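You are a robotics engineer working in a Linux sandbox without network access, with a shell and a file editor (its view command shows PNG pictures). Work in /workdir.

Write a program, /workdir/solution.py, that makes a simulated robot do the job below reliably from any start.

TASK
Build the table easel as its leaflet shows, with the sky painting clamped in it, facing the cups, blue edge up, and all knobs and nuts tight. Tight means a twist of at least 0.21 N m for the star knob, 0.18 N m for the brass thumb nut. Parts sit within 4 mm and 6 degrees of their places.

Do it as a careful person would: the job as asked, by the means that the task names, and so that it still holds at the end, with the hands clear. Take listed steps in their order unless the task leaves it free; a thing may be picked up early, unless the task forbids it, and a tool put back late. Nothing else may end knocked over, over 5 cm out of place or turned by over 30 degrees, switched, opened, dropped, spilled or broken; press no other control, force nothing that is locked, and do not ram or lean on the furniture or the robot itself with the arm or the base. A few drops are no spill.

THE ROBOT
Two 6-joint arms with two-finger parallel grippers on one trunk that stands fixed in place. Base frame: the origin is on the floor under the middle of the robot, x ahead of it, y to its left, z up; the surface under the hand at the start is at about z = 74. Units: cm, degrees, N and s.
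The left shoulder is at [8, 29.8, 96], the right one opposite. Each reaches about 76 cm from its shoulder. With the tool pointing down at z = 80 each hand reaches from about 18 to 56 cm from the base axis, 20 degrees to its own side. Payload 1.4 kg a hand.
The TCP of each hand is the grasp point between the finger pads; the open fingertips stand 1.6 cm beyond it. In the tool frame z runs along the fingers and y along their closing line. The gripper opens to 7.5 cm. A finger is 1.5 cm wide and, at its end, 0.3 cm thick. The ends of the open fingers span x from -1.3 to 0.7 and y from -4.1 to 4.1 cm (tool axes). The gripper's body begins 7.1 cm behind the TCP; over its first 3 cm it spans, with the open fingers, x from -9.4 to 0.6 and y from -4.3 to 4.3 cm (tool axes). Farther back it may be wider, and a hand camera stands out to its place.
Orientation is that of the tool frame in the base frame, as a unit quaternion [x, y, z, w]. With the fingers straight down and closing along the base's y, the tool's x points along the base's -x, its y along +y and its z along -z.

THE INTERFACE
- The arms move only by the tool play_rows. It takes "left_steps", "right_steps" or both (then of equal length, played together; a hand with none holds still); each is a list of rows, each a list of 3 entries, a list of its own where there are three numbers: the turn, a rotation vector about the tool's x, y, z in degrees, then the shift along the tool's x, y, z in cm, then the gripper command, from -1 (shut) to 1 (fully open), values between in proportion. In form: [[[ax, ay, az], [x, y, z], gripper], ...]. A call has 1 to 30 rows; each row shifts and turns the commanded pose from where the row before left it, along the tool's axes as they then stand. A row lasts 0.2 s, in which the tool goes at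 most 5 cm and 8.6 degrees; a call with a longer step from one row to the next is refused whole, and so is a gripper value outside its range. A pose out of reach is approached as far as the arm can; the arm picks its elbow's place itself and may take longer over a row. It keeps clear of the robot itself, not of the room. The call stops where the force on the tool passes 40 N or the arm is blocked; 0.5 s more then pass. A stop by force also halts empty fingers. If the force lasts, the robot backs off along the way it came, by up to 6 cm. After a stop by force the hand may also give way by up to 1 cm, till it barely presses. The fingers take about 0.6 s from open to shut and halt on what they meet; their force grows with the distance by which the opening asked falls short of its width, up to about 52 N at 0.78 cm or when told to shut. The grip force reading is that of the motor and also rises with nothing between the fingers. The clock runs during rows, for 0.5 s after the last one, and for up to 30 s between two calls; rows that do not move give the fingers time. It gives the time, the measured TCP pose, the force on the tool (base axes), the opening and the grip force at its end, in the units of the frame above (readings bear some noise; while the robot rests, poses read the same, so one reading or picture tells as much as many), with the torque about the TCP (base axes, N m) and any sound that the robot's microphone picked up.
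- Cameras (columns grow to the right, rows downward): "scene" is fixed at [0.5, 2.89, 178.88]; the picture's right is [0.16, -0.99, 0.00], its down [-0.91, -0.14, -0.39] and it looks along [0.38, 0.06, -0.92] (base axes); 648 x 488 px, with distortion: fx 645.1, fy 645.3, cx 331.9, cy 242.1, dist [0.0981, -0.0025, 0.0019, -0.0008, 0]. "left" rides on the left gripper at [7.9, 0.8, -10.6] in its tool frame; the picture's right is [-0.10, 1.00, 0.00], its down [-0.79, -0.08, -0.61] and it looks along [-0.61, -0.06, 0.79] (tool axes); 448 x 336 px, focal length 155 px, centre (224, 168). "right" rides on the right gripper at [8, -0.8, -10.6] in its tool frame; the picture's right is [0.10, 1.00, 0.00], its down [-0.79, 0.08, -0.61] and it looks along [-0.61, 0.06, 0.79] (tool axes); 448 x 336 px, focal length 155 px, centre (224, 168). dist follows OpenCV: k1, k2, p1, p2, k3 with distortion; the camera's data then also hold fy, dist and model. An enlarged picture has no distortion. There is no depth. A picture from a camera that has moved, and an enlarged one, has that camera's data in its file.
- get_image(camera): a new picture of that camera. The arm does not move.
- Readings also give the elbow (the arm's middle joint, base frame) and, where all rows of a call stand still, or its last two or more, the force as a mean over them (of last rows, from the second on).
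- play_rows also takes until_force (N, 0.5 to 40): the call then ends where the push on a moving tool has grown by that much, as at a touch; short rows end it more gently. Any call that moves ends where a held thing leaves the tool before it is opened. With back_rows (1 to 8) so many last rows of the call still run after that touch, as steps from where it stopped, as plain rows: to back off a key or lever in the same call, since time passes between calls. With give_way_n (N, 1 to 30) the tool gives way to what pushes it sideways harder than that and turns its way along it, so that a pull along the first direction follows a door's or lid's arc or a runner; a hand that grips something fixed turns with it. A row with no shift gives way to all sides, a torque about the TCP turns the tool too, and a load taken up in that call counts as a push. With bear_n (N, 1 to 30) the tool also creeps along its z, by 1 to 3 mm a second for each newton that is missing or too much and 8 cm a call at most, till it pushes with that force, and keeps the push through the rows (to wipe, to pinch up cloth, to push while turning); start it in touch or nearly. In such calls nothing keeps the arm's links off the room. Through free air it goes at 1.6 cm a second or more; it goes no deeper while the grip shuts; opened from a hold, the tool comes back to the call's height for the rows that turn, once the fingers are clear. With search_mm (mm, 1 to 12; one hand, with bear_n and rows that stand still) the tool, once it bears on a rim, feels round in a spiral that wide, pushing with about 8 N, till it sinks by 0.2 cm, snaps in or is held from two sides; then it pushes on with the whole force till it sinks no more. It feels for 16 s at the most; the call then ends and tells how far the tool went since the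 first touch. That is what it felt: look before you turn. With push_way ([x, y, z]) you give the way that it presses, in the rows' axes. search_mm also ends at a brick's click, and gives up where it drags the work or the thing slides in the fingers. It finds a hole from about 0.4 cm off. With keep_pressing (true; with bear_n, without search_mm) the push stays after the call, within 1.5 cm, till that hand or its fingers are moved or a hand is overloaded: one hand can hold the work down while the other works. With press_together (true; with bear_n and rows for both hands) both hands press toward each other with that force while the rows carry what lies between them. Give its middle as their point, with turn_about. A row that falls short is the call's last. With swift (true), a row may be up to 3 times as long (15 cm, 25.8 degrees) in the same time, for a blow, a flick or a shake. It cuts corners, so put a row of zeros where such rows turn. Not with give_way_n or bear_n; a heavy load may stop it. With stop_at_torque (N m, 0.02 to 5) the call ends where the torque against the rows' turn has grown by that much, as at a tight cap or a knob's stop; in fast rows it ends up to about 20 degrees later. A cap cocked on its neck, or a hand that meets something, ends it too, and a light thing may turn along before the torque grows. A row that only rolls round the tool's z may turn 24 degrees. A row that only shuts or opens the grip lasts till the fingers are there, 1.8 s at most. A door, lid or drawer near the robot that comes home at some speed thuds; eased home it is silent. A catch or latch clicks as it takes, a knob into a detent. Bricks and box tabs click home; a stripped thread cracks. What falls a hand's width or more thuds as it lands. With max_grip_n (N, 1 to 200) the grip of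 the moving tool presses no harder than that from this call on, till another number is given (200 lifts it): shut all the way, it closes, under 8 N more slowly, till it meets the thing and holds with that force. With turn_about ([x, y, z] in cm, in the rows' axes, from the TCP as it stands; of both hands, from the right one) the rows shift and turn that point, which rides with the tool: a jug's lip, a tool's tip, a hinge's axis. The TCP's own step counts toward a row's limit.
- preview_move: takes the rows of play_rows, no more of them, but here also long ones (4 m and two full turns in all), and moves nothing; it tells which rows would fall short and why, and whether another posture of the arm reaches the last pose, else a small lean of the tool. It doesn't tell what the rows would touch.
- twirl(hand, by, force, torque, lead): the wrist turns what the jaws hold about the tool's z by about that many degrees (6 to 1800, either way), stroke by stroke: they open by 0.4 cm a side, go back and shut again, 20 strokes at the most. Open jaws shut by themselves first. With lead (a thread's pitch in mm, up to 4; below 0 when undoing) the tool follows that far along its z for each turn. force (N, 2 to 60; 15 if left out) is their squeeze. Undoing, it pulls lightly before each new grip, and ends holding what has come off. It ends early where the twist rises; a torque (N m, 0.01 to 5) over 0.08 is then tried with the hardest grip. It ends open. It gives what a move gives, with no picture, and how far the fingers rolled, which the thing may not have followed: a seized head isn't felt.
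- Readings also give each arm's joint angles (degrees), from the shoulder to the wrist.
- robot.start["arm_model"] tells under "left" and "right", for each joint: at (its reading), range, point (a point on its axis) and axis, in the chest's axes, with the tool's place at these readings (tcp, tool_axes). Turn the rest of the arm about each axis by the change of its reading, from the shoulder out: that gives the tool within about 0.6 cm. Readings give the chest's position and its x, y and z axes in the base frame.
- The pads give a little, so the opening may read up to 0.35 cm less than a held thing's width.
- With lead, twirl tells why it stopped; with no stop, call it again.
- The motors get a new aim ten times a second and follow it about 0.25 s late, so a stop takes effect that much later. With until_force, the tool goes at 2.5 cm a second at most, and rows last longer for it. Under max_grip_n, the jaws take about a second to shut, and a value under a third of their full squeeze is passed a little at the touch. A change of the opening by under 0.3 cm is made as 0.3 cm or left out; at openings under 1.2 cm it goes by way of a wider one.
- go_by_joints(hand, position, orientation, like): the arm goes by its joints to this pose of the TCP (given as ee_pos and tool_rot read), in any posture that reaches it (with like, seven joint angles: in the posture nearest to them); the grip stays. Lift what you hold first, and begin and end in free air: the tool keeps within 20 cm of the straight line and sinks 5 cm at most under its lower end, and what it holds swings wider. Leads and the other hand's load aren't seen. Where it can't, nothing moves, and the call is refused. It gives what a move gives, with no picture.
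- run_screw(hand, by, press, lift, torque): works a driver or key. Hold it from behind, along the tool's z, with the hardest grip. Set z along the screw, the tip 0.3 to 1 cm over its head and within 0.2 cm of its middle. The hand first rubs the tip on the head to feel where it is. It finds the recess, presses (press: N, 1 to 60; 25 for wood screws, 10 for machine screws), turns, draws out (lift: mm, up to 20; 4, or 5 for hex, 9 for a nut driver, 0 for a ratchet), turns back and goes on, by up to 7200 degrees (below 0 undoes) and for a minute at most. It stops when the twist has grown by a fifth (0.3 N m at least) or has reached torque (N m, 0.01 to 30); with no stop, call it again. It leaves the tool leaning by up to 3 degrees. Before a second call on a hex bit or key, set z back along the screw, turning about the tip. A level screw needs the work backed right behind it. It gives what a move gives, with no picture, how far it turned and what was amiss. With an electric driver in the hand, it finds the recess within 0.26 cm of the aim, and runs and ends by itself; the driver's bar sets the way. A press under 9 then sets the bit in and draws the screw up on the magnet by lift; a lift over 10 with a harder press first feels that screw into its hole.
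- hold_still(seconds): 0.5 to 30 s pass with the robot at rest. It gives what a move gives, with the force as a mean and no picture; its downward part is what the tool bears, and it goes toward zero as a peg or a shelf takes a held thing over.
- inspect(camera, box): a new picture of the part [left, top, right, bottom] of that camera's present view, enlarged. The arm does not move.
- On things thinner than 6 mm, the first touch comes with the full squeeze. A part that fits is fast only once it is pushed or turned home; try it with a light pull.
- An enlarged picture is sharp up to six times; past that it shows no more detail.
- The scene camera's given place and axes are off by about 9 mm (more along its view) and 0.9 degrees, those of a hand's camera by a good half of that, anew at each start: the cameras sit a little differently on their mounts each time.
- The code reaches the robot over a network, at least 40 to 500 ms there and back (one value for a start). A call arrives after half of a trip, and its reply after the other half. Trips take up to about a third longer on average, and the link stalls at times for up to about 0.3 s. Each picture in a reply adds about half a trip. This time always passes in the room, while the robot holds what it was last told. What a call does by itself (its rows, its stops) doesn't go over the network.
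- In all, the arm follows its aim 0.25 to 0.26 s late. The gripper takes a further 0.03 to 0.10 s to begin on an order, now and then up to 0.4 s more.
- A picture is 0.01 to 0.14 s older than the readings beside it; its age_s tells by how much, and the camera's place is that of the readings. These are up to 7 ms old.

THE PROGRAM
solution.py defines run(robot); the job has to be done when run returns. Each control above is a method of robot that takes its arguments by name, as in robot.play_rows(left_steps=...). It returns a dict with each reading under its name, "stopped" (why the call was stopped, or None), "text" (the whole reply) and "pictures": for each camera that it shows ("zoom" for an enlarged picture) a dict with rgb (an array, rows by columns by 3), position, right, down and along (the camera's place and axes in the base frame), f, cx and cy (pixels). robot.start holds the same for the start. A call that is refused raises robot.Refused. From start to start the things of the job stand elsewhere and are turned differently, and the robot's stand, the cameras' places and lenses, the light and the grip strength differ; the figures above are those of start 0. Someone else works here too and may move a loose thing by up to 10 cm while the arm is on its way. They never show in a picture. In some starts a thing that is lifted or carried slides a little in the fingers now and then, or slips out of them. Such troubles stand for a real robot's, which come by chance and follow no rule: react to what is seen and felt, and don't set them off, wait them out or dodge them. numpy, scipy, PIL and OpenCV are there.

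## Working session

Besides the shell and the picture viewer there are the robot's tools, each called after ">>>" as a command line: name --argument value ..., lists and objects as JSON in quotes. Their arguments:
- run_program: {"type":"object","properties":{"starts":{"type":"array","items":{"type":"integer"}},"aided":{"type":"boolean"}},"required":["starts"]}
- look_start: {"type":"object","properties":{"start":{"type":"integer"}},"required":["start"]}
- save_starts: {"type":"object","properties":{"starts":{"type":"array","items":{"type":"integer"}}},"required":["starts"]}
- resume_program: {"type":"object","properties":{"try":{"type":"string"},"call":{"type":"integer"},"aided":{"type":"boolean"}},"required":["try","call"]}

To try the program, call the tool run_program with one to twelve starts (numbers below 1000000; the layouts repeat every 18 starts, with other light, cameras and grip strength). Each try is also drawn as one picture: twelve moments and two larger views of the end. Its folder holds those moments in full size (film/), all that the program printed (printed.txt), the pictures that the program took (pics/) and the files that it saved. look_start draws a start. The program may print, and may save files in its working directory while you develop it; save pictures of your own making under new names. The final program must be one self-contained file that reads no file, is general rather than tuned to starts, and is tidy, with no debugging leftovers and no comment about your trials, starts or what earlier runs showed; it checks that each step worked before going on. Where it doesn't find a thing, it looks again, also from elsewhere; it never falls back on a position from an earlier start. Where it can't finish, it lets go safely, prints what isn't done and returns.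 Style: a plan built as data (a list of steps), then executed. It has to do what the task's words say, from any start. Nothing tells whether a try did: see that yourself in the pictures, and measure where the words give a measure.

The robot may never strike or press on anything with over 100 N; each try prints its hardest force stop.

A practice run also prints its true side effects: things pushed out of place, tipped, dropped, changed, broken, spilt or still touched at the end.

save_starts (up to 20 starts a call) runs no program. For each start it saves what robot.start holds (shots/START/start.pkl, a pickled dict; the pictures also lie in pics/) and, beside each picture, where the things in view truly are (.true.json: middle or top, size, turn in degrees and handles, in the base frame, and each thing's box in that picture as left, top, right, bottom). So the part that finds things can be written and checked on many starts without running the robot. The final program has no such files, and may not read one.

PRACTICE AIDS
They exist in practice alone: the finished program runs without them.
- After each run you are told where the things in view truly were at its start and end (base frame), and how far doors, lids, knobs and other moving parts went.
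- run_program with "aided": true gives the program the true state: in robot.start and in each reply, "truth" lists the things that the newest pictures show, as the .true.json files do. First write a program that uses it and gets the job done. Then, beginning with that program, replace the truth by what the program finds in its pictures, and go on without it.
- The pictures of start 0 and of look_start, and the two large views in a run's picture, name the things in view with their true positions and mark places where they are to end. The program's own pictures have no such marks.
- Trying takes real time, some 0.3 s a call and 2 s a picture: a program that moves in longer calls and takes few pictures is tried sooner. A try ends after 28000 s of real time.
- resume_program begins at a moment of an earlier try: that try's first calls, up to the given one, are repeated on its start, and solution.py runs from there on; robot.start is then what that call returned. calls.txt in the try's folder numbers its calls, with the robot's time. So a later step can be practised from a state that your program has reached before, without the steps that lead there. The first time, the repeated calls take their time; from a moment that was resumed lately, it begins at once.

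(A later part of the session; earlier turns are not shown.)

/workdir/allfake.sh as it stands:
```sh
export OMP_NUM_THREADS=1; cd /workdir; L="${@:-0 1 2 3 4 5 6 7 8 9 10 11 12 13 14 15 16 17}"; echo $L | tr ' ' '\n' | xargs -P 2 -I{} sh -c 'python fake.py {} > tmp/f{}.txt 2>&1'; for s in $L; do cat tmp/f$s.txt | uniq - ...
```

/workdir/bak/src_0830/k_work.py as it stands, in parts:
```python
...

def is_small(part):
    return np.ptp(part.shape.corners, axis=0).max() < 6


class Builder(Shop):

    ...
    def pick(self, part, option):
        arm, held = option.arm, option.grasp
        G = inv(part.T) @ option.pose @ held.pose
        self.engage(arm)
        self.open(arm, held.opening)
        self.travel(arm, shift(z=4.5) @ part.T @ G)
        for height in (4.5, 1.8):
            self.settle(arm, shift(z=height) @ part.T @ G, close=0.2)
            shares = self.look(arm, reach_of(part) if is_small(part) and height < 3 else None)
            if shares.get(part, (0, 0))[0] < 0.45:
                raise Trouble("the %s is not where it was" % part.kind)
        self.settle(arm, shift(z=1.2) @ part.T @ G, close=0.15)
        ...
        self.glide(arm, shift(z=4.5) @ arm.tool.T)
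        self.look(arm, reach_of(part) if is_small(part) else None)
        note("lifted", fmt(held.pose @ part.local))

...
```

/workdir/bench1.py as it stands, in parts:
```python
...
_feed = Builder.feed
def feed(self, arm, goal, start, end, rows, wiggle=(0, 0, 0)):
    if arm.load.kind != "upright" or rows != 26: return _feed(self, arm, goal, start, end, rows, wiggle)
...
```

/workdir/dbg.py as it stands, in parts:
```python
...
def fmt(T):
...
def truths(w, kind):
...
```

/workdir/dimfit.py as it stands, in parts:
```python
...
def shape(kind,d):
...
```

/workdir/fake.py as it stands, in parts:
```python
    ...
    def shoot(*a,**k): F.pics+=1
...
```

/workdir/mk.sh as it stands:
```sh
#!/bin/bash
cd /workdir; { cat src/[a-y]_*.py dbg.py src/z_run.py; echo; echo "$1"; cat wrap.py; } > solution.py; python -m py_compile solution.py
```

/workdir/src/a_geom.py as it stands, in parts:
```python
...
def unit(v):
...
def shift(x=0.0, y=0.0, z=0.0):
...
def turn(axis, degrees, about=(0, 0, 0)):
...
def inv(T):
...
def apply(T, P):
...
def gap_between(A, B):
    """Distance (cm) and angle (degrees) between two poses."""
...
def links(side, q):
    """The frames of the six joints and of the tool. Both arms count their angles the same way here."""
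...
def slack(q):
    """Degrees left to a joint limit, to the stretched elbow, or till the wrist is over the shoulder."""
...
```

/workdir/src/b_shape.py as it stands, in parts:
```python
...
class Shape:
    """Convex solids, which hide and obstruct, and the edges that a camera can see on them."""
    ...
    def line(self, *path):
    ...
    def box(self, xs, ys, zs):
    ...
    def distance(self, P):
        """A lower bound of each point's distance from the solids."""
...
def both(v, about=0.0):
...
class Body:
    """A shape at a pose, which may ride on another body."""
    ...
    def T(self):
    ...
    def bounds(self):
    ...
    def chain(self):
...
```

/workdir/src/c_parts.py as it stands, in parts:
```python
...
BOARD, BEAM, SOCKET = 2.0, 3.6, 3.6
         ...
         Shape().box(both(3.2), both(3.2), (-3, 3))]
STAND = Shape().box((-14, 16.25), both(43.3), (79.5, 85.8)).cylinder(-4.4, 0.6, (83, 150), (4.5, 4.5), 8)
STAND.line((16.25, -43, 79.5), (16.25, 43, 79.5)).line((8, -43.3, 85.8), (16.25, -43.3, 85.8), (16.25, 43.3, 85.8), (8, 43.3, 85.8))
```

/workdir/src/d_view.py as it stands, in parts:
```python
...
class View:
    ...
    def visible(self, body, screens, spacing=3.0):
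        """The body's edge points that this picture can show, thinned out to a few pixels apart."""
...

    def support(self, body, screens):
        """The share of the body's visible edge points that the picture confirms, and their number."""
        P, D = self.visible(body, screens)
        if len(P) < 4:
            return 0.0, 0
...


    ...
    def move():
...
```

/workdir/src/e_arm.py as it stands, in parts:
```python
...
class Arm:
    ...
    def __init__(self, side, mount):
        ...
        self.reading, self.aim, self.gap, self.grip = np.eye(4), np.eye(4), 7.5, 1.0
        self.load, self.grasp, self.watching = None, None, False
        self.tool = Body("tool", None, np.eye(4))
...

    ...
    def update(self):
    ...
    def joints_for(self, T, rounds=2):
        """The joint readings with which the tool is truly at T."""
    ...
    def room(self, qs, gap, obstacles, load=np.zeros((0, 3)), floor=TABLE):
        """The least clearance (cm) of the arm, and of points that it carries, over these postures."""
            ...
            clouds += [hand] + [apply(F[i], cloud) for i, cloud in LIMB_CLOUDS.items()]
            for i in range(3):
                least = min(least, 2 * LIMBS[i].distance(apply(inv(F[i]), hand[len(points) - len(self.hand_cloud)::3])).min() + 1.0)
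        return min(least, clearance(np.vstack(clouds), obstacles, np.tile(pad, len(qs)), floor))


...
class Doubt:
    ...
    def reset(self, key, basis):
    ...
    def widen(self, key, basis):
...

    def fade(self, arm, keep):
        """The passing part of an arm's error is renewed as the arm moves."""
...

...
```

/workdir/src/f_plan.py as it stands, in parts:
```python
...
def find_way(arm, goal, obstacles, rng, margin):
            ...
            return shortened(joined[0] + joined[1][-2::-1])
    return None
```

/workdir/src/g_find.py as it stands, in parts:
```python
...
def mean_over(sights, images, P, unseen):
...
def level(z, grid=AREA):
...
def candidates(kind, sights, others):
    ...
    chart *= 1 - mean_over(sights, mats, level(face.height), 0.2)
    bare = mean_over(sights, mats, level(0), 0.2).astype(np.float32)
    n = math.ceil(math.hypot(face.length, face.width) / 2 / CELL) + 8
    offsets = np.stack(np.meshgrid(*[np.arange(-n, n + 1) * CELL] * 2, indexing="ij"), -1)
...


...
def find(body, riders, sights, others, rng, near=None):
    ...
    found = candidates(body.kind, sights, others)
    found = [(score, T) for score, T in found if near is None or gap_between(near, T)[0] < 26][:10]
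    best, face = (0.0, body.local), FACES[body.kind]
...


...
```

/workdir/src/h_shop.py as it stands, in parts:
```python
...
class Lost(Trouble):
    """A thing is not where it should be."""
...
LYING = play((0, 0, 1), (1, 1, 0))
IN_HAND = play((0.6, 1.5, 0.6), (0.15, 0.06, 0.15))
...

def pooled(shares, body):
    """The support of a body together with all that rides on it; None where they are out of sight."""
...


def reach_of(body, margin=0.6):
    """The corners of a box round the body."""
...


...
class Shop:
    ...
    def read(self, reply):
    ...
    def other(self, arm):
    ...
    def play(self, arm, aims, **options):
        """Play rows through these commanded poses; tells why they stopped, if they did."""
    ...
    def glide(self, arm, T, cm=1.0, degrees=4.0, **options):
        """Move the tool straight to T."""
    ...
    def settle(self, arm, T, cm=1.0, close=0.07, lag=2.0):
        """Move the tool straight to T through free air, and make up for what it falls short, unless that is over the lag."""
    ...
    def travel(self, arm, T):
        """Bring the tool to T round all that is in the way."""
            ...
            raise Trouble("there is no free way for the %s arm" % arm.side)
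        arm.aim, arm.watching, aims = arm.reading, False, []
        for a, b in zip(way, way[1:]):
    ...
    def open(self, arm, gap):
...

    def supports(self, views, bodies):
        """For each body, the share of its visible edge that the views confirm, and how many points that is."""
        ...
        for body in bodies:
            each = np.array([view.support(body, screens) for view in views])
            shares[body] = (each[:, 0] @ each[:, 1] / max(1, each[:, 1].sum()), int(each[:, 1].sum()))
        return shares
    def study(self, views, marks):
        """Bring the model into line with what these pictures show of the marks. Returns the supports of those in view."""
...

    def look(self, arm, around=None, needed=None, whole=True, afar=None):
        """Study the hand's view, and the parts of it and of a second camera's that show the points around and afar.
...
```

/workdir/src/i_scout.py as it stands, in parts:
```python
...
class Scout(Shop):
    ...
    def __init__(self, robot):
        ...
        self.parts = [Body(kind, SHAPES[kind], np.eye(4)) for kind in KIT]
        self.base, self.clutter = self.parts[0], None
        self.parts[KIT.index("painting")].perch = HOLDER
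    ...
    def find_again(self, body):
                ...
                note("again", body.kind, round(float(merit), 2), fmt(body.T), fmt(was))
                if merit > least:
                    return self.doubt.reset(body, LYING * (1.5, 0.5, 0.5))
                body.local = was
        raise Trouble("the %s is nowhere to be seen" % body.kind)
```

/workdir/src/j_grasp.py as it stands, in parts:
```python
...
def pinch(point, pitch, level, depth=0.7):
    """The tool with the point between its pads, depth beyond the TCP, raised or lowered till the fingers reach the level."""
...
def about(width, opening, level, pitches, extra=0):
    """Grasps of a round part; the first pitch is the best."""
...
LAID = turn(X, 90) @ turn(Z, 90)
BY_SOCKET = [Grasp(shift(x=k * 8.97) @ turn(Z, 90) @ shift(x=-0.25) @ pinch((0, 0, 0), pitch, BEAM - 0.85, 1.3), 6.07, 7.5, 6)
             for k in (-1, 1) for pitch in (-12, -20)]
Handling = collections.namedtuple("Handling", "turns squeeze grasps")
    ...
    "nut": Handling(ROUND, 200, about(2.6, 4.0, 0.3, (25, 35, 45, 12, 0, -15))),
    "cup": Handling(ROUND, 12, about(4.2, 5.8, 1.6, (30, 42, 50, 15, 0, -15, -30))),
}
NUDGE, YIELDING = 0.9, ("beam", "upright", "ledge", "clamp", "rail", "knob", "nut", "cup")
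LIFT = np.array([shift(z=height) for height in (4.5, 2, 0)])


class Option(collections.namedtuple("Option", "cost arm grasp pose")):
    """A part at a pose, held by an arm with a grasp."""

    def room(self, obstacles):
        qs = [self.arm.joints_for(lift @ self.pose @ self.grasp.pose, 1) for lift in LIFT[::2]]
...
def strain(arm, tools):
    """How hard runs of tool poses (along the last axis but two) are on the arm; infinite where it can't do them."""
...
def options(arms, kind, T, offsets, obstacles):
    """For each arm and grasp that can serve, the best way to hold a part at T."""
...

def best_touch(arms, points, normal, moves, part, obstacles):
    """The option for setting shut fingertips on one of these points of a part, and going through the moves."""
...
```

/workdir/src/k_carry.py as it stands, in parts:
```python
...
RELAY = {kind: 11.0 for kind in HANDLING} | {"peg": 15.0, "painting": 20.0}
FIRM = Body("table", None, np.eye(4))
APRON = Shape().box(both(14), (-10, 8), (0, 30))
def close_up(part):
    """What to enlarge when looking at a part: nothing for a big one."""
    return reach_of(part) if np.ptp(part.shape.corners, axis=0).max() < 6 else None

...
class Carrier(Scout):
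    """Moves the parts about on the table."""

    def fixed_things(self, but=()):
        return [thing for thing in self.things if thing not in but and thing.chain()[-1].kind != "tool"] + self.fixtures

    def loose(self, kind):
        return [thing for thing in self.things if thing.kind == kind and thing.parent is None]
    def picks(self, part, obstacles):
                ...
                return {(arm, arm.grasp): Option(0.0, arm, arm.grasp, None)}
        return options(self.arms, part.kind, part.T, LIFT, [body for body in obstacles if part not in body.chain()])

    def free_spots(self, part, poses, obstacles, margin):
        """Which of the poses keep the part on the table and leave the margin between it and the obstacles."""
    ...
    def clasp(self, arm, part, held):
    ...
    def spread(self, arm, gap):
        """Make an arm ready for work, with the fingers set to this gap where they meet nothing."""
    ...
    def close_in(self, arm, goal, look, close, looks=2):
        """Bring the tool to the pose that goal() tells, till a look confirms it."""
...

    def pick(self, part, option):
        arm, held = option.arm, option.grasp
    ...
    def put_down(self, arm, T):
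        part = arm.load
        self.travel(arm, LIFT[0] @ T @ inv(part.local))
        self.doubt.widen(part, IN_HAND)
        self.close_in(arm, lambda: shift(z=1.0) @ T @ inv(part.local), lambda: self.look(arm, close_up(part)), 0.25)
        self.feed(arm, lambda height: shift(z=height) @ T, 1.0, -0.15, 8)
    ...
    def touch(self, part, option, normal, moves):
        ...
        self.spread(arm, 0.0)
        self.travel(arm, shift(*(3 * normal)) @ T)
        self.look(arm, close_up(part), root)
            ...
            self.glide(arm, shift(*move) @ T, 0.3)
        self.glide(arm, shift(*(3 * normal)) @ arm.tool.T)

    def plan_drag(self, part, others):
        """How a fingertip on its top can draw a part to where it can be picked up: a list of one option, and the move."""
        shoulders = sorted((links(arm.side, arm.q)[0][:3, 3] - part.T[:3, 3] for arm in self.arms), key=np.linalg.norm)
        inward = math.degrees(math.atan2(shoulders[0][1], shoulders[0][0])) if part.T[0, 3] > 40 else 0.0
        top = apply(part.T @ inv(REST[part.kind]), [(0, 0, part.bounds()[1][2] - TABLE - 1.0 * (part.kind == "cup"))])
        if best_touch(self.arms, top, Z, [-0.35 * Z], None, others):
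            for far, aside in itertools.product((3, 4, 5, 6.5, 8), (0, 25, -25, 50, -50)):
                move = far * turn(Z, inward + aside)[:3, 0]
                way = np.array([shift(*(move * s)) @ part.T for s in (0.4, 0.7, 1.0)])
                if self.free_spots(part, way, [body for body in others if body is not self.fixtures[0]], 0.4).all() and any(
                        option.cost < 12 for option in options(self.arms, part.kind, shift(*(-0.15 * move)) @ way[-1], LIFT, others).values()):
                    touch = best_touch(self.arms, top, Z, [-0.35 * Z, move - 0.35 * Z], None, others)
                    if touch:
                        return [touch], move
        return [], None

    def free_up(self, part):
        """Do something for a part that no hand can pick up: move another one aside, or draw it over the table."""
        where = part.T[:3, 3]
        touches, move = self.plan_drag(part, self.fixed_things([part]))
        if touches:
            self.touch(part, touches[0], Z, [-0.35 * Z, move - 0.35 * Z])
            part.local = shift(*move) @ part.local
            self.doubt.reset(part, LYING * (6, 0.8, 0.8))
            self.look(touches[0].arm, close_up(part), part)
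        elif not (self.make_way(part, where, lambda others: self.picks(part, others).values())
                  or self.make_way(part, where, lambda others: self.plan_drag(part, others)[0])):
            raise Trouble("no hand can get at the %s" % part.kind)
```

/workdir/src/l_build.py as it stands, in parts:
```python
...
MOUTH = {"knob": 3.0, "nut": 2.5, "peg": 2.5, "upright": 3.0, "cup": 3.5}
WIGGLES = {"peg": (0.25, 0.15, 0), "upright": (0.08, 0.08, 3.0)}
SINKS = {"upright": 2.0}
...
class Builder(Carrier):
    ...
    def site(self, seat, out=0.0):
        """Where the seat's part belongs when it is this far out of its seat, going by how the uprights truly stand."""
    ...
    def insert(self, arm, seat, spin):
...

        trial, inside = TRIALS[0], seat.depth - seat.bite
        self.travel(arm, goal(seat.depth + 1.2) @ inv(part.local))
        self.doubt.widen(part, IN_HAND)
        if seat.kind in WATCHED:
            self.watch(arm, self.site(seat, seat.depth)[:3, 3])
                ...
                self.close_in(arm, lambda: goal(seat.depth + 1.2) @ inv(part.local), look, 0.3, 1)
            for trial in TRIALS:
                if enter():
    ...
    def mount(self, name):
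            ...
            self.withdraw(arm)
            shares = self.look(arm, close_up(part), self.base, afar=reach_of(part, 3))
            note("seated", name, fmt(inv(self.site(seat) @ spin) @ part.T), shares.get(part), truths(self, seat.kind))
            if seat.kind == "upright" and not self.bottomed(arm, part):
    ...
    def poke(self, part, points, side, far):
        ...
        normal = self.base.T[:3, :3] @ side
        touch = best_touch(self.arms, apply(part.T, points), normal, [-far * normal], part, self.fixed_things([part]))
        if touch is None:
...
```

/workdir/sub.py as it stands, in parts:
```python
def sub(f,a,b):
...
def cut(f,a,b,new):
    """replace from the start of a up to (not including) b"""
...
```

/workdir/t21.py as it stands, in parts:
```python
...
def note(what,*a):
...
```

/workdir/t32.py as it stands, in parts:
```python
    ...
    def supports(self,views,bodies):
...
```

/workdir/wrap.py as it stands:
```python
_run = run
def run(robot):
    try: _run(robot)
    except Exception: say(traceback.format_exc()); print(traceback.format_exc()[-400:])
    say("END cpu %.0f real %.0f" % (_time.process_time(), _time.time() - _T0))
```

```bash
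cd /workdir && cp -r src bak/src_1200 && cat sub.py && cat src/f_plan.py && cat > ed3.py <<'E'
exec(open('sub.py').read())
# round things: long strips don't count
sub('g_','''    bare = mean_over(sights, mats, level(0), 0.2).astype(np.float32)
''','''    if face.length == face.width:
        chart -= np.maximum(*(cv2.morphologyEx(chart, cv2.MORPH_OPEN, np.ones(strip)) for strip in ((1, 25), (25, 1))))
    bare = mean_over(sights, mats, level(0), 0.2).astype(np.float32)
''')
sub('g_','gap_between(near, T)[0] < 26][:10]','gap_between(near, T)[0] < 26][:20]')
# the robot's own margin
sub('e_','''            for i in range(3):
''','''            if hand[:, 0].min() < FRONT + 5:
                least = min(least, STAND.distance(apply(F[6], points)).min() - 0.55)
            for i in range(3):
''')
sub('e_','.min() + 1.0)','.min() + 0.3)')
sub('c_','''STAND = Shape().box((-14, 16.25), both(43.3), (79.5, 85.8))''','''FRONT = 16.25
STAND = Shape().box((-14, FRONT), both(43.3), (79.5, 85.8))''')
sub('c_','''STAND.line((16.25, -43, 79.5), (16.25, 43, 79.5)).line((8, -43.3, 85.8), (16.25, -43.3, 85.8), (16.25, 43.3, 85.8), (8, 43.3, 85.8))''',
'''STAND.line((FRONT, -43, 79.5), (FRONT, 43, 79.5)).line((8, -43.3, 85.8), (FRONT, -43.3, 85.8), (FRONT, 43.3, 85.8), (8, 43.3, 85.8))''')
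sub('j_','''shift(x=-0.25) @ pinch((0, 0, 0), pitch, BEAM - 0.85, 1.3), 6.07, 7.5, 6)
             for k in (-1, 1) for pitch in (-12, -20)]''','''pinch((0.02, 0, 0), pitch, BEAM - 0.78, 1.4), 6.07, 7.5, 6)
             for k in (-1, 1) for pitch in (-18, -26)]''')
sub('j_','Handling(ROUND, 12, about(4.2','Handling(ROUND, 25, about(4.2')
sub('j_','''LIFT = np.array([shift(z=height) for height in (4.5, 2, 0)])
''','''LIFT = np.array([shift(z=height) for height in (4.5, 2, 0)])


def over(part, height):
    """The offset from which a hand comes down on a part: at a slant, close to the robot's stand."""
    return shift(0.3 * height * (part.bounds()[0][0] < FRONT + 1.5), 0, height)
''')
sub('j_','''def best_touch(''','''def hover(T, normal):
    return shift(*(1.5 * normal)) @ T @ shift(z=-2)


def best_touch(''')
cut('j_','def best_touch(','    return None','''def best_touch(arms, points, normal, moves, obstacles, part=None, dent=0.4):
    """The option for setting shut fingertips on one of these points and going through the moves, denting no part deeper."""
    tips = TIPS @ TOUCHES[:, :3, :3].transpose(0, 2, 1)
    tips = tips[np.arange(len(tips)), (tips @ normal).argmin(1)]
    tools = np.array([shift(*(point - tip)) @ R for point in points for R, tip in zip(TOUCHES, tips)])
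    slants = np.degrees(np.arccos(np.clip(-tools[:, :3, 2] @ normal, -1, 1)))
    runs = np.stack([hover(tools, normal)] + [shift(*move) @ tools for move in moves] + [hover(shift(*moves[-1]) @ tools, normal)], 1)
    costs = np.array([strain(arm, runs) + np.where(slants < 66, slants / 15, np.inf) for arm in arms])
    for i, k in np.argwhere(np.isfinite(costs))[np.argsort(costs[np.isfinite(costs)])][:300]:
        arm = arms[i]
        qs = np.array([arm.joints_for(T, 1) for T in runs[k]])
        if slack(qs).min() > 1.5 and arm.room(qs, 0, obstacles) > 0.2:
            if part is None or arm.room([arm.joints_for(shift(*(dent * normal)) @ tools[k])], 0, [part]) > 0:
                return Option(costs[i, k], arm, FINGERTIP, tools[k])
''')
E
grep -n "def cut" -A8 sub.py
```

```text
def sub(f,a,b):
    import glob
    p=glob.glob('/workdir/src/'+f+'*')[0]; s=open(p).read(); assert s.count(a)==1,(f,a,s.count(a)); open(p,'w').write(s.replace(a,b))
def cut(f,a,b,new):
    """replace from the start of a up to (not including) b"""
    import glob
    p=glob.glob('/workdir/src/'+f+'*')[0]; s=open(p).read(); assert s.count(a)==1,(f,a,s.count(a)); i=s.index(a); j=s.index(b,i+1) if b else len(s); open(p,'w').write(s[:i]+new+s[j:])


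# ---------------------------------------------------------------- finding a way for an arm

JOINT_PACE = np.array([1.0, 1.0, 0.8, 0.5, 0.45, 0.3])


def between(a, b, step=3.0):
    n = max(1, math.ceil(np.abs((b - a) * JOINT_PACE).max() / step))
    return [a + (b - a) * (k + 1) / n for k in range(n)]


def line_of(A, B, cm=1.5, degrees=5.0):
    """Poses on the straight way from A to B, without A."""
    far, angle = gap_between(A, B)
    n = max(1, math.ceil(far / cm), math.ceil(angle / degrees))
    return [blend(A, B, (k + 1) / n) for k in range(n)]


def find_way(arm, goal, obstacles, rng, margin):
    """Postures that lead from the present one to the goal and keep the margin, or as much of it as the ends do."""
    start, gap = arm.q, max(arm.gap, 3.75 * (1 + arm.grip) if arm.load is None else 0)
    load = np.zeros((0, 3)) if arm.load is None else apply(arm.load.local, arm.load.shape.cloud(1.0))
    ends = [(q, arm.room([q], gap, obstacles, load) - 0.25) for q in (start, goal)]

    def free(a, b):
        qs = between(a, b)
        needs = np.array([min([margin] + [room + 0.07 * max(0, np.abs((q - end) * JOINT_PACE).max() - 2) for end, room in ends])
                          for q in qs]).round(1)
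        for need in np.unique(needs)[::-1]:
            some = [q for q, n in zip(qs, needs) if n == need]
            if any(arm.room(some[k::3], gap, obstacles, load) < need for k in range(min(3, len(some)))):
                return False
        return True

    def shortened(way):
        short = [way[0]]
        while len(way) > 1:
            k = next((k for k in range(len(way) - 1, 1, -1) if free(way[0], way[k])), 1)
            way = way[k:]
            short.append(way[0])
        return short

    def eased(q):
        """Postures that raise the hand or draw it back, and from which the way to q is free."""
        T = forward(arm.side, q)
        plain = [shift(z=h) @ T for h in (4, 9, 16)] + [shift(z=h) @ T @ shift(z=-6) for h in (0, 6)]
        for ways in (plain, [shift(*rng.uniform((-6, -6, 0), (6, 6, 12))) @ T for _ in range(25)]):
            found = [p for p in inverse(arm.side, np.array(ways)) if slack(p) > 2 and free(q, p)]
            if found:
                break
        return found[:5]

    if free(start, goal):
        return [start, goal]
    trees = [[[q]] + [[q, p] for p in eased(q)] for q in (start, goal)]
    pairs = sorted(itertools.product(*trees), key=lambda pair: pair[0][-1][1] + pair[0][-1][2] + pair[1][-1][1] + pair[1][-1][2])
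    for a, b in pairs[:6]:
        if free(a[-1], b[-1]):
            return shortened(a + b[::-1])
    for trial in range(300):
        wide = min(1.0, 0.3 + trial / 100)
        q = start + (goal - start) * rng.random() + rng.normal(size=6) * wide * (35, 30, 30, 35, 35, 40) - (0, 12, 12, 0, 0, 0)
        q = np.clip(q, LIMITS[:, 0] + 4, LIMITS[:, 1] - 4)
        if slack(q) < 3 or arm.room([q], gap, obstacles, load) < margin:
            continue
        joined = []
        for tree in trees:
            near = sorted(tree, key=lambda way: np.linalg.norm((way[-1] - q) * JOINT_PACE))[:2]
            way = next((way + [q] for way in near if free(way[-1], q)), None)
            if way:
                tree.append(way)
                joined.append(way)
        if len(joined) == 2:
            return shortened(joined[0] + joined[1][-2::-1])
    return None
4:def cut(f,a,b,new):
5-    """replace from the start of a up to (not including) b"""
6-    import glob
7-    p=glob.glob('/workdir/src/'+f+'*')[0]; s=open(p).read(); assert s.count(a)==1,(f,a,s.count(a)); i=s.index(a); j=s.index(b,i+1) if b else len(s); open(p,'w').write(s[:i]+new+s[j:])
```

```bash
cd /workdir && cat >> ed3.py <<'E'
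# support across a long body
sub('d_','''    def support(self, body, screens):
        """The share of the body's visible edge points that the picture confirms, and their number."""
        P, D = self.visible(body, screens)
''','''    def support(self, body, screens, across=False):
        """The share of the body's visible edge points, or of those across its length, that are confirmed, and their number."""
        P, D = self.visible(body, screens)
        if across:
            some = np.abs(D[:, np.ptp(body.shape.corners, axis=0).argmax()]) < 0.7
            P, D = P[some], D[some]
''')
sub('e_','''    def fade(self, arm, keep):''','''    def mark(self):
        return self.P.copy(), {key: key.errors.copy() if isinstance(key, Arm) else key.local for key in self.spans}

    def rewind(self, mark):
        self.P, values = mark
        for key, value in values.items():
            if isinstance(key, Arm):
                key.errors = value
                key.update()
            else:
                key.local = value

    def fade(self, arm, keep):''')
sub('e_','self.load, self.grasp, self.watching = None, None, False','self.load, self.grasp, self.watching, self.travelled = None, None, False, False')
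sub('h_','arm.aim, arm.watching, aims = arm.reading, False, []','arm.aim, arm.watching, arm.travelled, aims = arm.reading, False, True, []')
sub('h_','''    def supports(self, views, bodies):''','''    def supports(self, views, bodies, across=False):''')
sub('h_','view.support(body, screens) for view in views])\n            shares','view.support(body, screens, across) for view in views])\n            shares')
sub('h_','''def reach_of(body''','''def is_small(part):
    return np.ptp(part.shape.corners, axis=0).max() < 6


def reach_of(body''')
cut('h_','    def look(self, arm, around',None,'''    def confirmed(self, views, body):
        """The support of a body; for a long one, that of its cross edges where this is less, as when it has slid."""
        share = self.supports(views, [body])[body]
        cross = share if is_small(body) else self.supports(views, [body], True)[body]
        return min((part * count + 4) / (count + 4) for part, count in (share, cross))

    def look(self, arm, around=None, needed=None, whole=True, afar=None):
        """Study the hand's view, and the parts of it and of a second camera's that show the points around and afar.

        The needed thing and the load are sought more widely where they don't show. Returns the pictures."""
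        def seek(body, doubt, support, gain):
            before, mark = support(), self.doubt.mark()
            if before < 0.55:
                self.doubt.widen(body, doubt)
                self.study(views, marks)
                if support() < before + gain:
                    self.doubt.rewind(mark)
                note("seek", body.kind, before, support())

        def showing(body):
            return pooled(self.supports(views, [thing for thing in self.things if body in thing.chain()]))

        for thing in self.things:
            if thing.parent is None:
                self.doubt.widen(thing, LYING * (0.1, 0.03, 0.03))
        self.doubt.widen(self.scene, play(0.02, 0.03))
        carried, arm.travelled = arm.load and arm.travelled, False
        if carried:
            self.doubt.widen(arm.load, IN_HAND)
        views = [self.shoot(arm)] if whole else []
        second = self.other(arm) if self.other(arm).watching else None
        views += [self.shoot(camera, P) for camera, P in ((arm, around), (second, afar)) if P is not None]
        marks = self.things + arm.fingers * (arm.load is None)
        shares = self.study(views, marks)
        if needed and afar is None and not any(needed in body.chain() for body in shares):
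            views.append(self.shoot(None, reach_of(needed, 6)))
            self.study(views, marks)
        if needed:
            seek(needed, LYING * (5, 1.2, 1.2), lambda: showing(needed), 0.03)
        if arm.load:
            seek(arm.load, 4 * IN_HAND, lambda: self.confirmed(views, arm.load) if carried else showing(arm.load), 0.15)
        if needed and showing(needed) < 0.45:
            raise Lost(needed)
        return views
''')
cut('h_','def pooled(','def is_small','''def pooled(shares):
    """The support of some bodies taken together; where they are out of sight, nothing speaks against them."""
    each = np.array(list(shares.values()))
    return (each[:, 0] @ each[:, 1] + 4) / (each[:, 1].sum() + 4)


''')
sub('i_','''        self.base, self.clutter = self.parts[0], None''','''        self.base, self.clutter, self.unmoved = self.parts[0], None, set()''')
sub('i_','''                if merit > least:
                    return''','''                if merit > least:
                    if gap_between(was, body.local)[0] < 0.6:
                        self.unmoved.add(body)
                    return''')
sub('k_','''reach_of(part) if np.ptp(part.shape.corners, axis=0).max() < 6 else None''','''reach_of(part) if is_small(part) else None''')
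sub('k_','''    """Moves the parts about on the table."""
''','''    """Moves the parts about on the table."""

    def __init__(self, robot):
        super().__init__(robot)
        self.misses = collections.Counter()
''')
sub('k_','''        return options(self.arms, part.kind, part.T, LIFT, [body for body in obstacles if part not in body.chain()])
''','''        offsets = np.array([over(part, lift[2, 3]) for lift in LIFT])
        found = options(self.arms, part.kind, part.T, offsets, [body for body in obstacles if part not in body.chain()])
        return {key: option._replace(cost=option.cost + 2.5 * self.misses[part, key] ** 2) for key, option in found.items()}
''')
cut('k_','    def pick(self, part, option):','    def feed(','''    def eye_up(self, arm, part):
        """Look at a part that is to be picked up; one that seems to have been moved is to be sought properly."""
        before = part.T
        views = self.look(arm, close_up(part), part)
        if gap_between(before, part.T)[0] > 1.2 or not (is_small(part) or part in self.unmoved or self.confirmed(views, part) > 0.62):
            raise Lost(part)

    def pick(self, part, option):
        arm, held = option.arm, option.grasp
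        if arm.load is part:
            return
        G = inv(part.T) @ option.pose @ held.pose
        try:
            self.spread(arm, held.opening)
            self.travel(arm, over(part, LIFT[0, 2, 3]) @ part.T @ G)
            self.eye_up(arm, part)
            above = np.clip(part.bounds()[1][2] + 0.4 - apply(part.T @ G, TIPS)[:, 2].min(), 1.4, 3.0)
            self.close_in(arm, lambda: over(part, above) @ part.T @ G, lambda: self.eye_up(arm, part), 0.18, 1)
            self.settle(arm, part.T @ G, 0.6, 0.12, 0.65)
            overhung = FRONT + 0.7 - part.bounds()[0][0]
            self.clasp(arm, part, held)
        except Trouble as trouble:
            self.misses[part, (arm, held)] += not isinstance(trouble, Lost)
            raise
        if overhung > 0:
            self.glide(arm, shift(overhung, 0, 0.4) @ arm.tool.T, 0.5)
        self.glide(arm, LIFT[0] @ arm.tool.T)
        arm.travelled = True
        self.look(arm, close_up(part))
        note("lifted", fmt(held.pose @ part.local))

''')
sub('k_','''        self.travel(arm, LIFT[0] @ T @ inv(part.local))
        self.doubt.widen(part, IN_HAND)
''','''        self.travel(arm, LIFT[0] @ T @ inv(part.local))
''')
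sub('l_','''        self.doubt.widen(part, IN_HAND)
        if seat.kind in WATCHED''','''        if seat.kind in WATCHED''')
sub('k_','''self.travel(arm, shift(*(3 * normal)) @ T)''','''self.travel(arm, hover(T, normal))''')
sub('k_','''        self.glide(arm, shift(*(3 * normal)) @ arm.tool.T)
''','''        self.glide(arm, hover(arm.tool.T, normal))
''')
cut('k_','    def plan_drag(','        elif not (self.make_way','''    def plan_drag(self, part, others):
        """How a fingertip over its far edge can draw a part to where it can be picked up: a list of one option, and the move."""
        shoulders = sorted((links(arm.side, arm.q)[0][:3, 3] - part.T[:3, 3] for arm in self.arms), key=np.linalg.norm)
        inward = math.degrees(math.atan2(shoulders[0][1], shoulders[0][0])) if part.T[0, 3] > 40 else 0.0
        lo, hi = part.bounds()
        top, firm = np.r_[(lo + hi)[:2] / 2, hi[2] - HOOK], [body for body in others if body is not self.fixtures[0]]
        for aside in (0, 25, -25, 50, -50):
            way, behind = turn(Z, inward + aside)[:3, 0], np.arange(0, 15, 0.1)
            edge = behind[part.shape.distance(apply(inv(part.T), top - behind[:, None] * way)) < 0.01].max()
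            for far in (3, 4, 5, 6.5, 8):
                poses = np.array([shift(*(way * far * s)) @ part.T for s in (0.4, 0.85, 1.0)])
                if not self.free_spots(part, poses, firm, 0.4)[1:].all():
                    break
                if any(option.cost < 12 for option in options(self.arms, part.kind, poses[1], LIFT, others).values()):
                    moves = [0 * way, (far + 0.4) * way]
                    touch = best_touch(self.arms, [top - (edge + past) * way for past in (0.8, 1.2)], Z, moves, others, part, 0.1)
                    if touch:
                        return [touch], moves
                    break
        return [], None

    def free_up(self, part):
        """Do something for a part that no hand can pick up: move another one aside, or draw it over the table."""
        where = part.T[:3, 3]
        touches, moves = self.plan_drag(part, self.fixed_things([part]))
        if touches:
            self.touch(part, touches[0], Z, moves)
            part.local = shift(*(0.8 * moves[-1])) @ part.local
            self.doubt.reset(part, LYING * (8, 1.0, 1.0))
            self.eye_up(touches[0].arm, part)
''')
sub('k_','''FIRM = Body(''','''HOOK = 0.45
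FIRM = Body(''')
sub('l_','[-far * normal], part, self.fixed_things([part]))','[-far * normal], self.fixed_things([part]), part)')
sub('l_','''            shares = self.look(arm, close_up(part), self.base, afar=reach_of(part, 3))
            note("seated", name, fmt(inv(self.site(seat) @ spin) @ part.T), shares.get(part), truths(self, seat.kind))''',
'''            views = self.look(arm, close_up(part), self.base, afar=reach_of(part, 3))
            note("seated", name, fmt(inv(self.site(seat) @ spin) @ part.T), self.confirmed(views, part), truths(self, seat.kind))''')
# upright entry
sub('l_','''WIGGLES = {"peg": (0.25, 0.15, 0), "upright": (0.08, 0.08, 3.0)}''','''WIGGLES = {"peg": (0.25, 0.15, 0), "upright": (0.05, 0.05, 1.5)}''')
sub('l_','''        trial, inside = TRIALS[0], seat.depth - seat.bite
''','''        trial, inside = TRIALS[0], seat.depth - seat.bite
        # A foot that is held up slides away from the shoulder, so it is set down a little short of its socket.
        short = 0.14 * (seat.kind == "upright") * unit(apply(inv(self.site(seat)), links(arm.side, arm.q)[0][:3, 3])[:2])
''')
sub('l_','for trial in TRIALS:','for trial in TRIALS + short:')
E
python ed3.py && cat > ed4.py <<'E'
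E
./mk.sh && K='TROUBLE|Error|File|LIMIT|touch|shift|choose beam|choose cup' N=22 ./allfake.sh 0 7
```

```text
led(self.supports(views, [thing for thing in self.things if body in thing.chain()]))
                  ~~~~~~~~~~~~~^^^^^^^^^^^^^^^^^^^^^^^^^^^^^^^^^^^^^^^^^^^^^^^^^^^^^^^^^^^^^^^^^^
  File "solution.py", line 1236, in supports
    each = np.array([view.support(body, screens, across) for view in views])
                     ^^^^^^^^^^^^
AttributeError: 'NoneType' object has no attribute 'support'

== 0 1s sim 19 pics 1 calls 5
  10 #2 shift beam right 6 [ 57. -30.  74.] [  0.   0. 180.]
  File "solution.py", line 2364, in run
  File "solution.py", line 2355, in run
  File "solution.py", line 2342, in attempt
  File "solution.py", line 2104, in mount
  File "solution.py", line 2030, in fetch
    self.shift_part(part, pick, put)
  File "solution.py", line 1782, in shift_part
  File "solution.py", line 1746, in pick
  File "solution.py", line 1734, in eye_up
  File "solution.py", line 1304, in look
  File "solution.py", line 1277, in seek
  File "solution.py", line 1304, in <lambda>
  File "solution.py", line 1286, in showing
led(self.supports(views, [thing for thing in self.things if body in thing.chain()]))
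                  ~~~~~~~~~~~~~^^^^^^^^^^^^^^^^^^^^^^^^^^^^^^^^^^^^^^^^^^^^^^^^^^^^^^^^^^^^^^^^^^
  File "solution.py", line 1236, in supports
    each = np.array([view.support(body, screens, across) for view in views])
                     ^^^^^^^^^^^^
AttributeError: 'NoneType' object has no attribute 'support'

== 7 0s sim 16 pics 1 calls 4
  11 #2 choose beam 8.4 left 4
  File "solution.py", line 2364, in run
  File "solution.py", line 2355, in run
  File "solution.py", line 2342, in attempt
  File "solution.py", line 2104, in mount
  File "solution.py", line 2026, in fetch
  File "solution.py", line 1746, in pick
  File "solution.py", line 1734, in eye_up
  File "solution.py", line 1304, in look
  File "solution.py", line 1277, in seek
  File "solution.py", line 1304, in <lambda>
  File "solution.py", line 1286, in showing
  File "solution.py", line 1236, in supports
AttributeError: 'NoneType' object has no attribute 'support'
```

```bash
cd /workdir && ls && wc -l src/*.py && cat mk.sh && cat allfake.sh && cat fake.py
```

```text
__pycache__
all21.sh
allfake.sh
bak
bench1.py
dbg.py
dev.py
dimfit.py
dims.py
e1.py
e2.py
e3.py
e4.py
e5.py
e6.py
e7.py
e8.py
ed1.py
ed2.py
ed3.py
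ed4.py
ent.py
exp1.py
exp2.py
exp3.py
exp4.py
exp5.py
exp6.py
exp7.py
exp8.py
exp9.py
exp_collect.py
exp_fing.py
exp_plat.py
exp_shape.py
exp_zoom.py
fake.py
lg.sh
mk.sh
mont.py
pics
replay.py
runs
shots
solution.py
src
start0
sub.py
surv.py
t1.py
t10.py
t11.py
t12.py
t13.py
t14.py
t15.py
t16.py
t17.py
t18.py
t19.py
t2.py
t20.py
t21.py
t22.py
t23.py
t24.py
t25.py
t26.py
t27.py
t28.py
t29.py
t3.py
t30.py
t31.py
t32.py
t33.py
t4.py
t5.py
t6.py
t7.py
t8.py
t9.py
tmp
top.py
tr.py
wrap.py
   156 src/a_geom.py
   142 src/b_shape.py
    86 src/c_parts.py
   228 src/d_view.py
   170 src/e_arm.py
    76 src/f_plan.py
   183 src/g_find.py
   268 src/h_shop.py
   132 src/i_scout.py
   160 src/j_grasp.py
   246 src/k_carry.py
   386 src/l_build.py
    51 src/z_run.py
  2284 total
#!/bin/bash
cd /workdir; { cat src/[a-y]_*.py dbg.py src/z_run.py; echo; echo "$1"; cat wrap.py; } > solution.py; python -m py_compile solution.py
export OMP_NUM_THREADS=1; cd /workdir; L="${@:-0 1 2 3 4 5 6 7 8 9 10 11 12 13 14 15 16 17}"; echo $L | tr ' ' '\n' | xargs -P 2 -I{} sh -c 'python fake.py {} > tmp/f{}.txt 2>&1'; for s in $L; do cat tmp/f$s.txt | uniq -f2 | head -${N:-12}; done
"""python fake.py layouts... : runs solution.py on a kinematic robot whose world is the program's own model"""
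import sys,os,pickle,json,time,re,numpy as np
def run(s,code):
    os.makedirs('/workdir/tmp/fake%d'%s,exist_ok=True); os.chdir('/workdir/tmp/fake%d'%s)
    G={'__name__':'sol'}; exec(compile(code,'solution.py','exec'),G); G['truths']=lambda *a:[]
    R=G['Rotation']
    class Fake:
        Refused=type('Refused',(Exception,),{})
        def __init__(f):
            f.start=pickle.load(open('/workdir/shots/%d/start.pkl'%s,'rb'))
            f.r={k:v for k,v in f.start.items() if k not in('pictures','truth')}; f.T={h:G['read_pose'](f.start,h) for h in('left','right')}; f.n=0; f.pics=0
        def play_rows(f,**k):
            G['_C'][0]+=1; f.r['stopped']=None; f.r['text']=''; m=3 if k.get('swift') else 1; f.r['time']+=.8; W=G['W']
            for h in f.T:
                rows=k.get(h+'_steps',[]); assert len(rows)<=30
                if 'stop_at_torque' in k and rows and min(W.out_of(G['SEATS'][n],p) for n,p in W.seated.items() if p.parent.kind=='tool')<0.03:
                    f.r['stopped']='torque'; rows=rows[:2]
                for a,b,g in rows:
                    assert np.linalg.norm(a)<8.61*m and np.linalg.norm(b)<5*m,(a,b)
                    f.T[h]=f.T[h]@G['twist'](np.r_[np.radians(a),b]); f.r[h+'_finger_gap']=3.75*(1+g) if g>-1 else W.__dict__.get('width',0); f.r['time']+=.2
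                    q=G['inverse'](h,f.T[h])
                    if G['slack'](q)<-1: G['say']('LIMIT',h,q.round())
                f.r[h+'_ee_pos']=f.T[h][:3,3].round(4).tolist(); f.r[h+'_tool_rot']=R.from_matrix(f.T[h][:3,:3]).as_quat().tolist()
            return dict(f.r)
    F=Fake(); B=G['Builder']; clasp=B.clasp; opn=B.open
    def begin(robot): G['W']=B(robot); return G['W']
    def checkpoint(w,k,step): G['say']('STEP',k,step[0],step[1] if len(step)>1 and isinstance(step[1],str) else '','cpu %.0f'%(time.process_time()-c)); return k<=int(os.environ.get('UPTO',99))
    G['begin']=begin; G['checkpoint']=checkpoint
    def fclasp(self,arm,part,held,*a,**k): self.width=held.width; return clasp(self,arm,part,held,*a,**k)
    def fopen(self,arm,gap): self.width=0; return opn(self,arm,gap)
    def shoot(*a,**k): F.pics+=1
    def survey(w):
        parts,clutter=pickle.load(open('/workdir/tmp/world%d.pkl'%s,'rb'))
        for b,(kind,T) in zip(w.parts,parts): b.local=T; w.things.append(b); w.doubt.reset(b,G['LYING'])
        w.clutter=G['Clutter'].__new__(G['Clutter']); w.clutter.__dict__.update(clutter); w.fixtures[1:]=[G['Body']('clutter',w.clutter,np.eye(4))]
        for arm in w.arms: w.park(arm)
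    rel=B.release
    def frel(self,arm,parent,T,doubt):
        part=arm.load; rel(self,arm,parent,T,doubt)
        if part.kind=='upright' and parent: part.local[2,3]=G['FOOT']
    B.release=frel
    B.bottomed=lambda *a:True; B.clasp=fclasp; B.open=fopen; B.shoot=shoot; B.survey=survey
    B.study=lambda self,views,targets=None,**k:{t:(1.0,100) for t in self.things}
    if os.path.exists('/workdir/hook.py'): exec(open('/workdir/hook.py').read(),G)
    t=time.time(); c=time.process_time(); G['run'](F); G['_LOG'].close()
    L=open('log.txt').read().split('\n'); print('==',s,'%.0fs'%(time.time()-t),'sim %.0f pics %d calls %d'%(F.r['time'],F.pics,G['_C'][0]))
    keep=os.environ.get('K','TROUBLE|Error|File|LIMIT')
    print('\n'.join(l[:170] for l in L if re.search(keep,l) and '  play' not in l and 'turned' not in l),flush=True)
    return G
if __name__=='__main__':
    code=open('/workdir/solution.py').read()
    for s in sys.argv[1:]: G=run(int(s),code)
```

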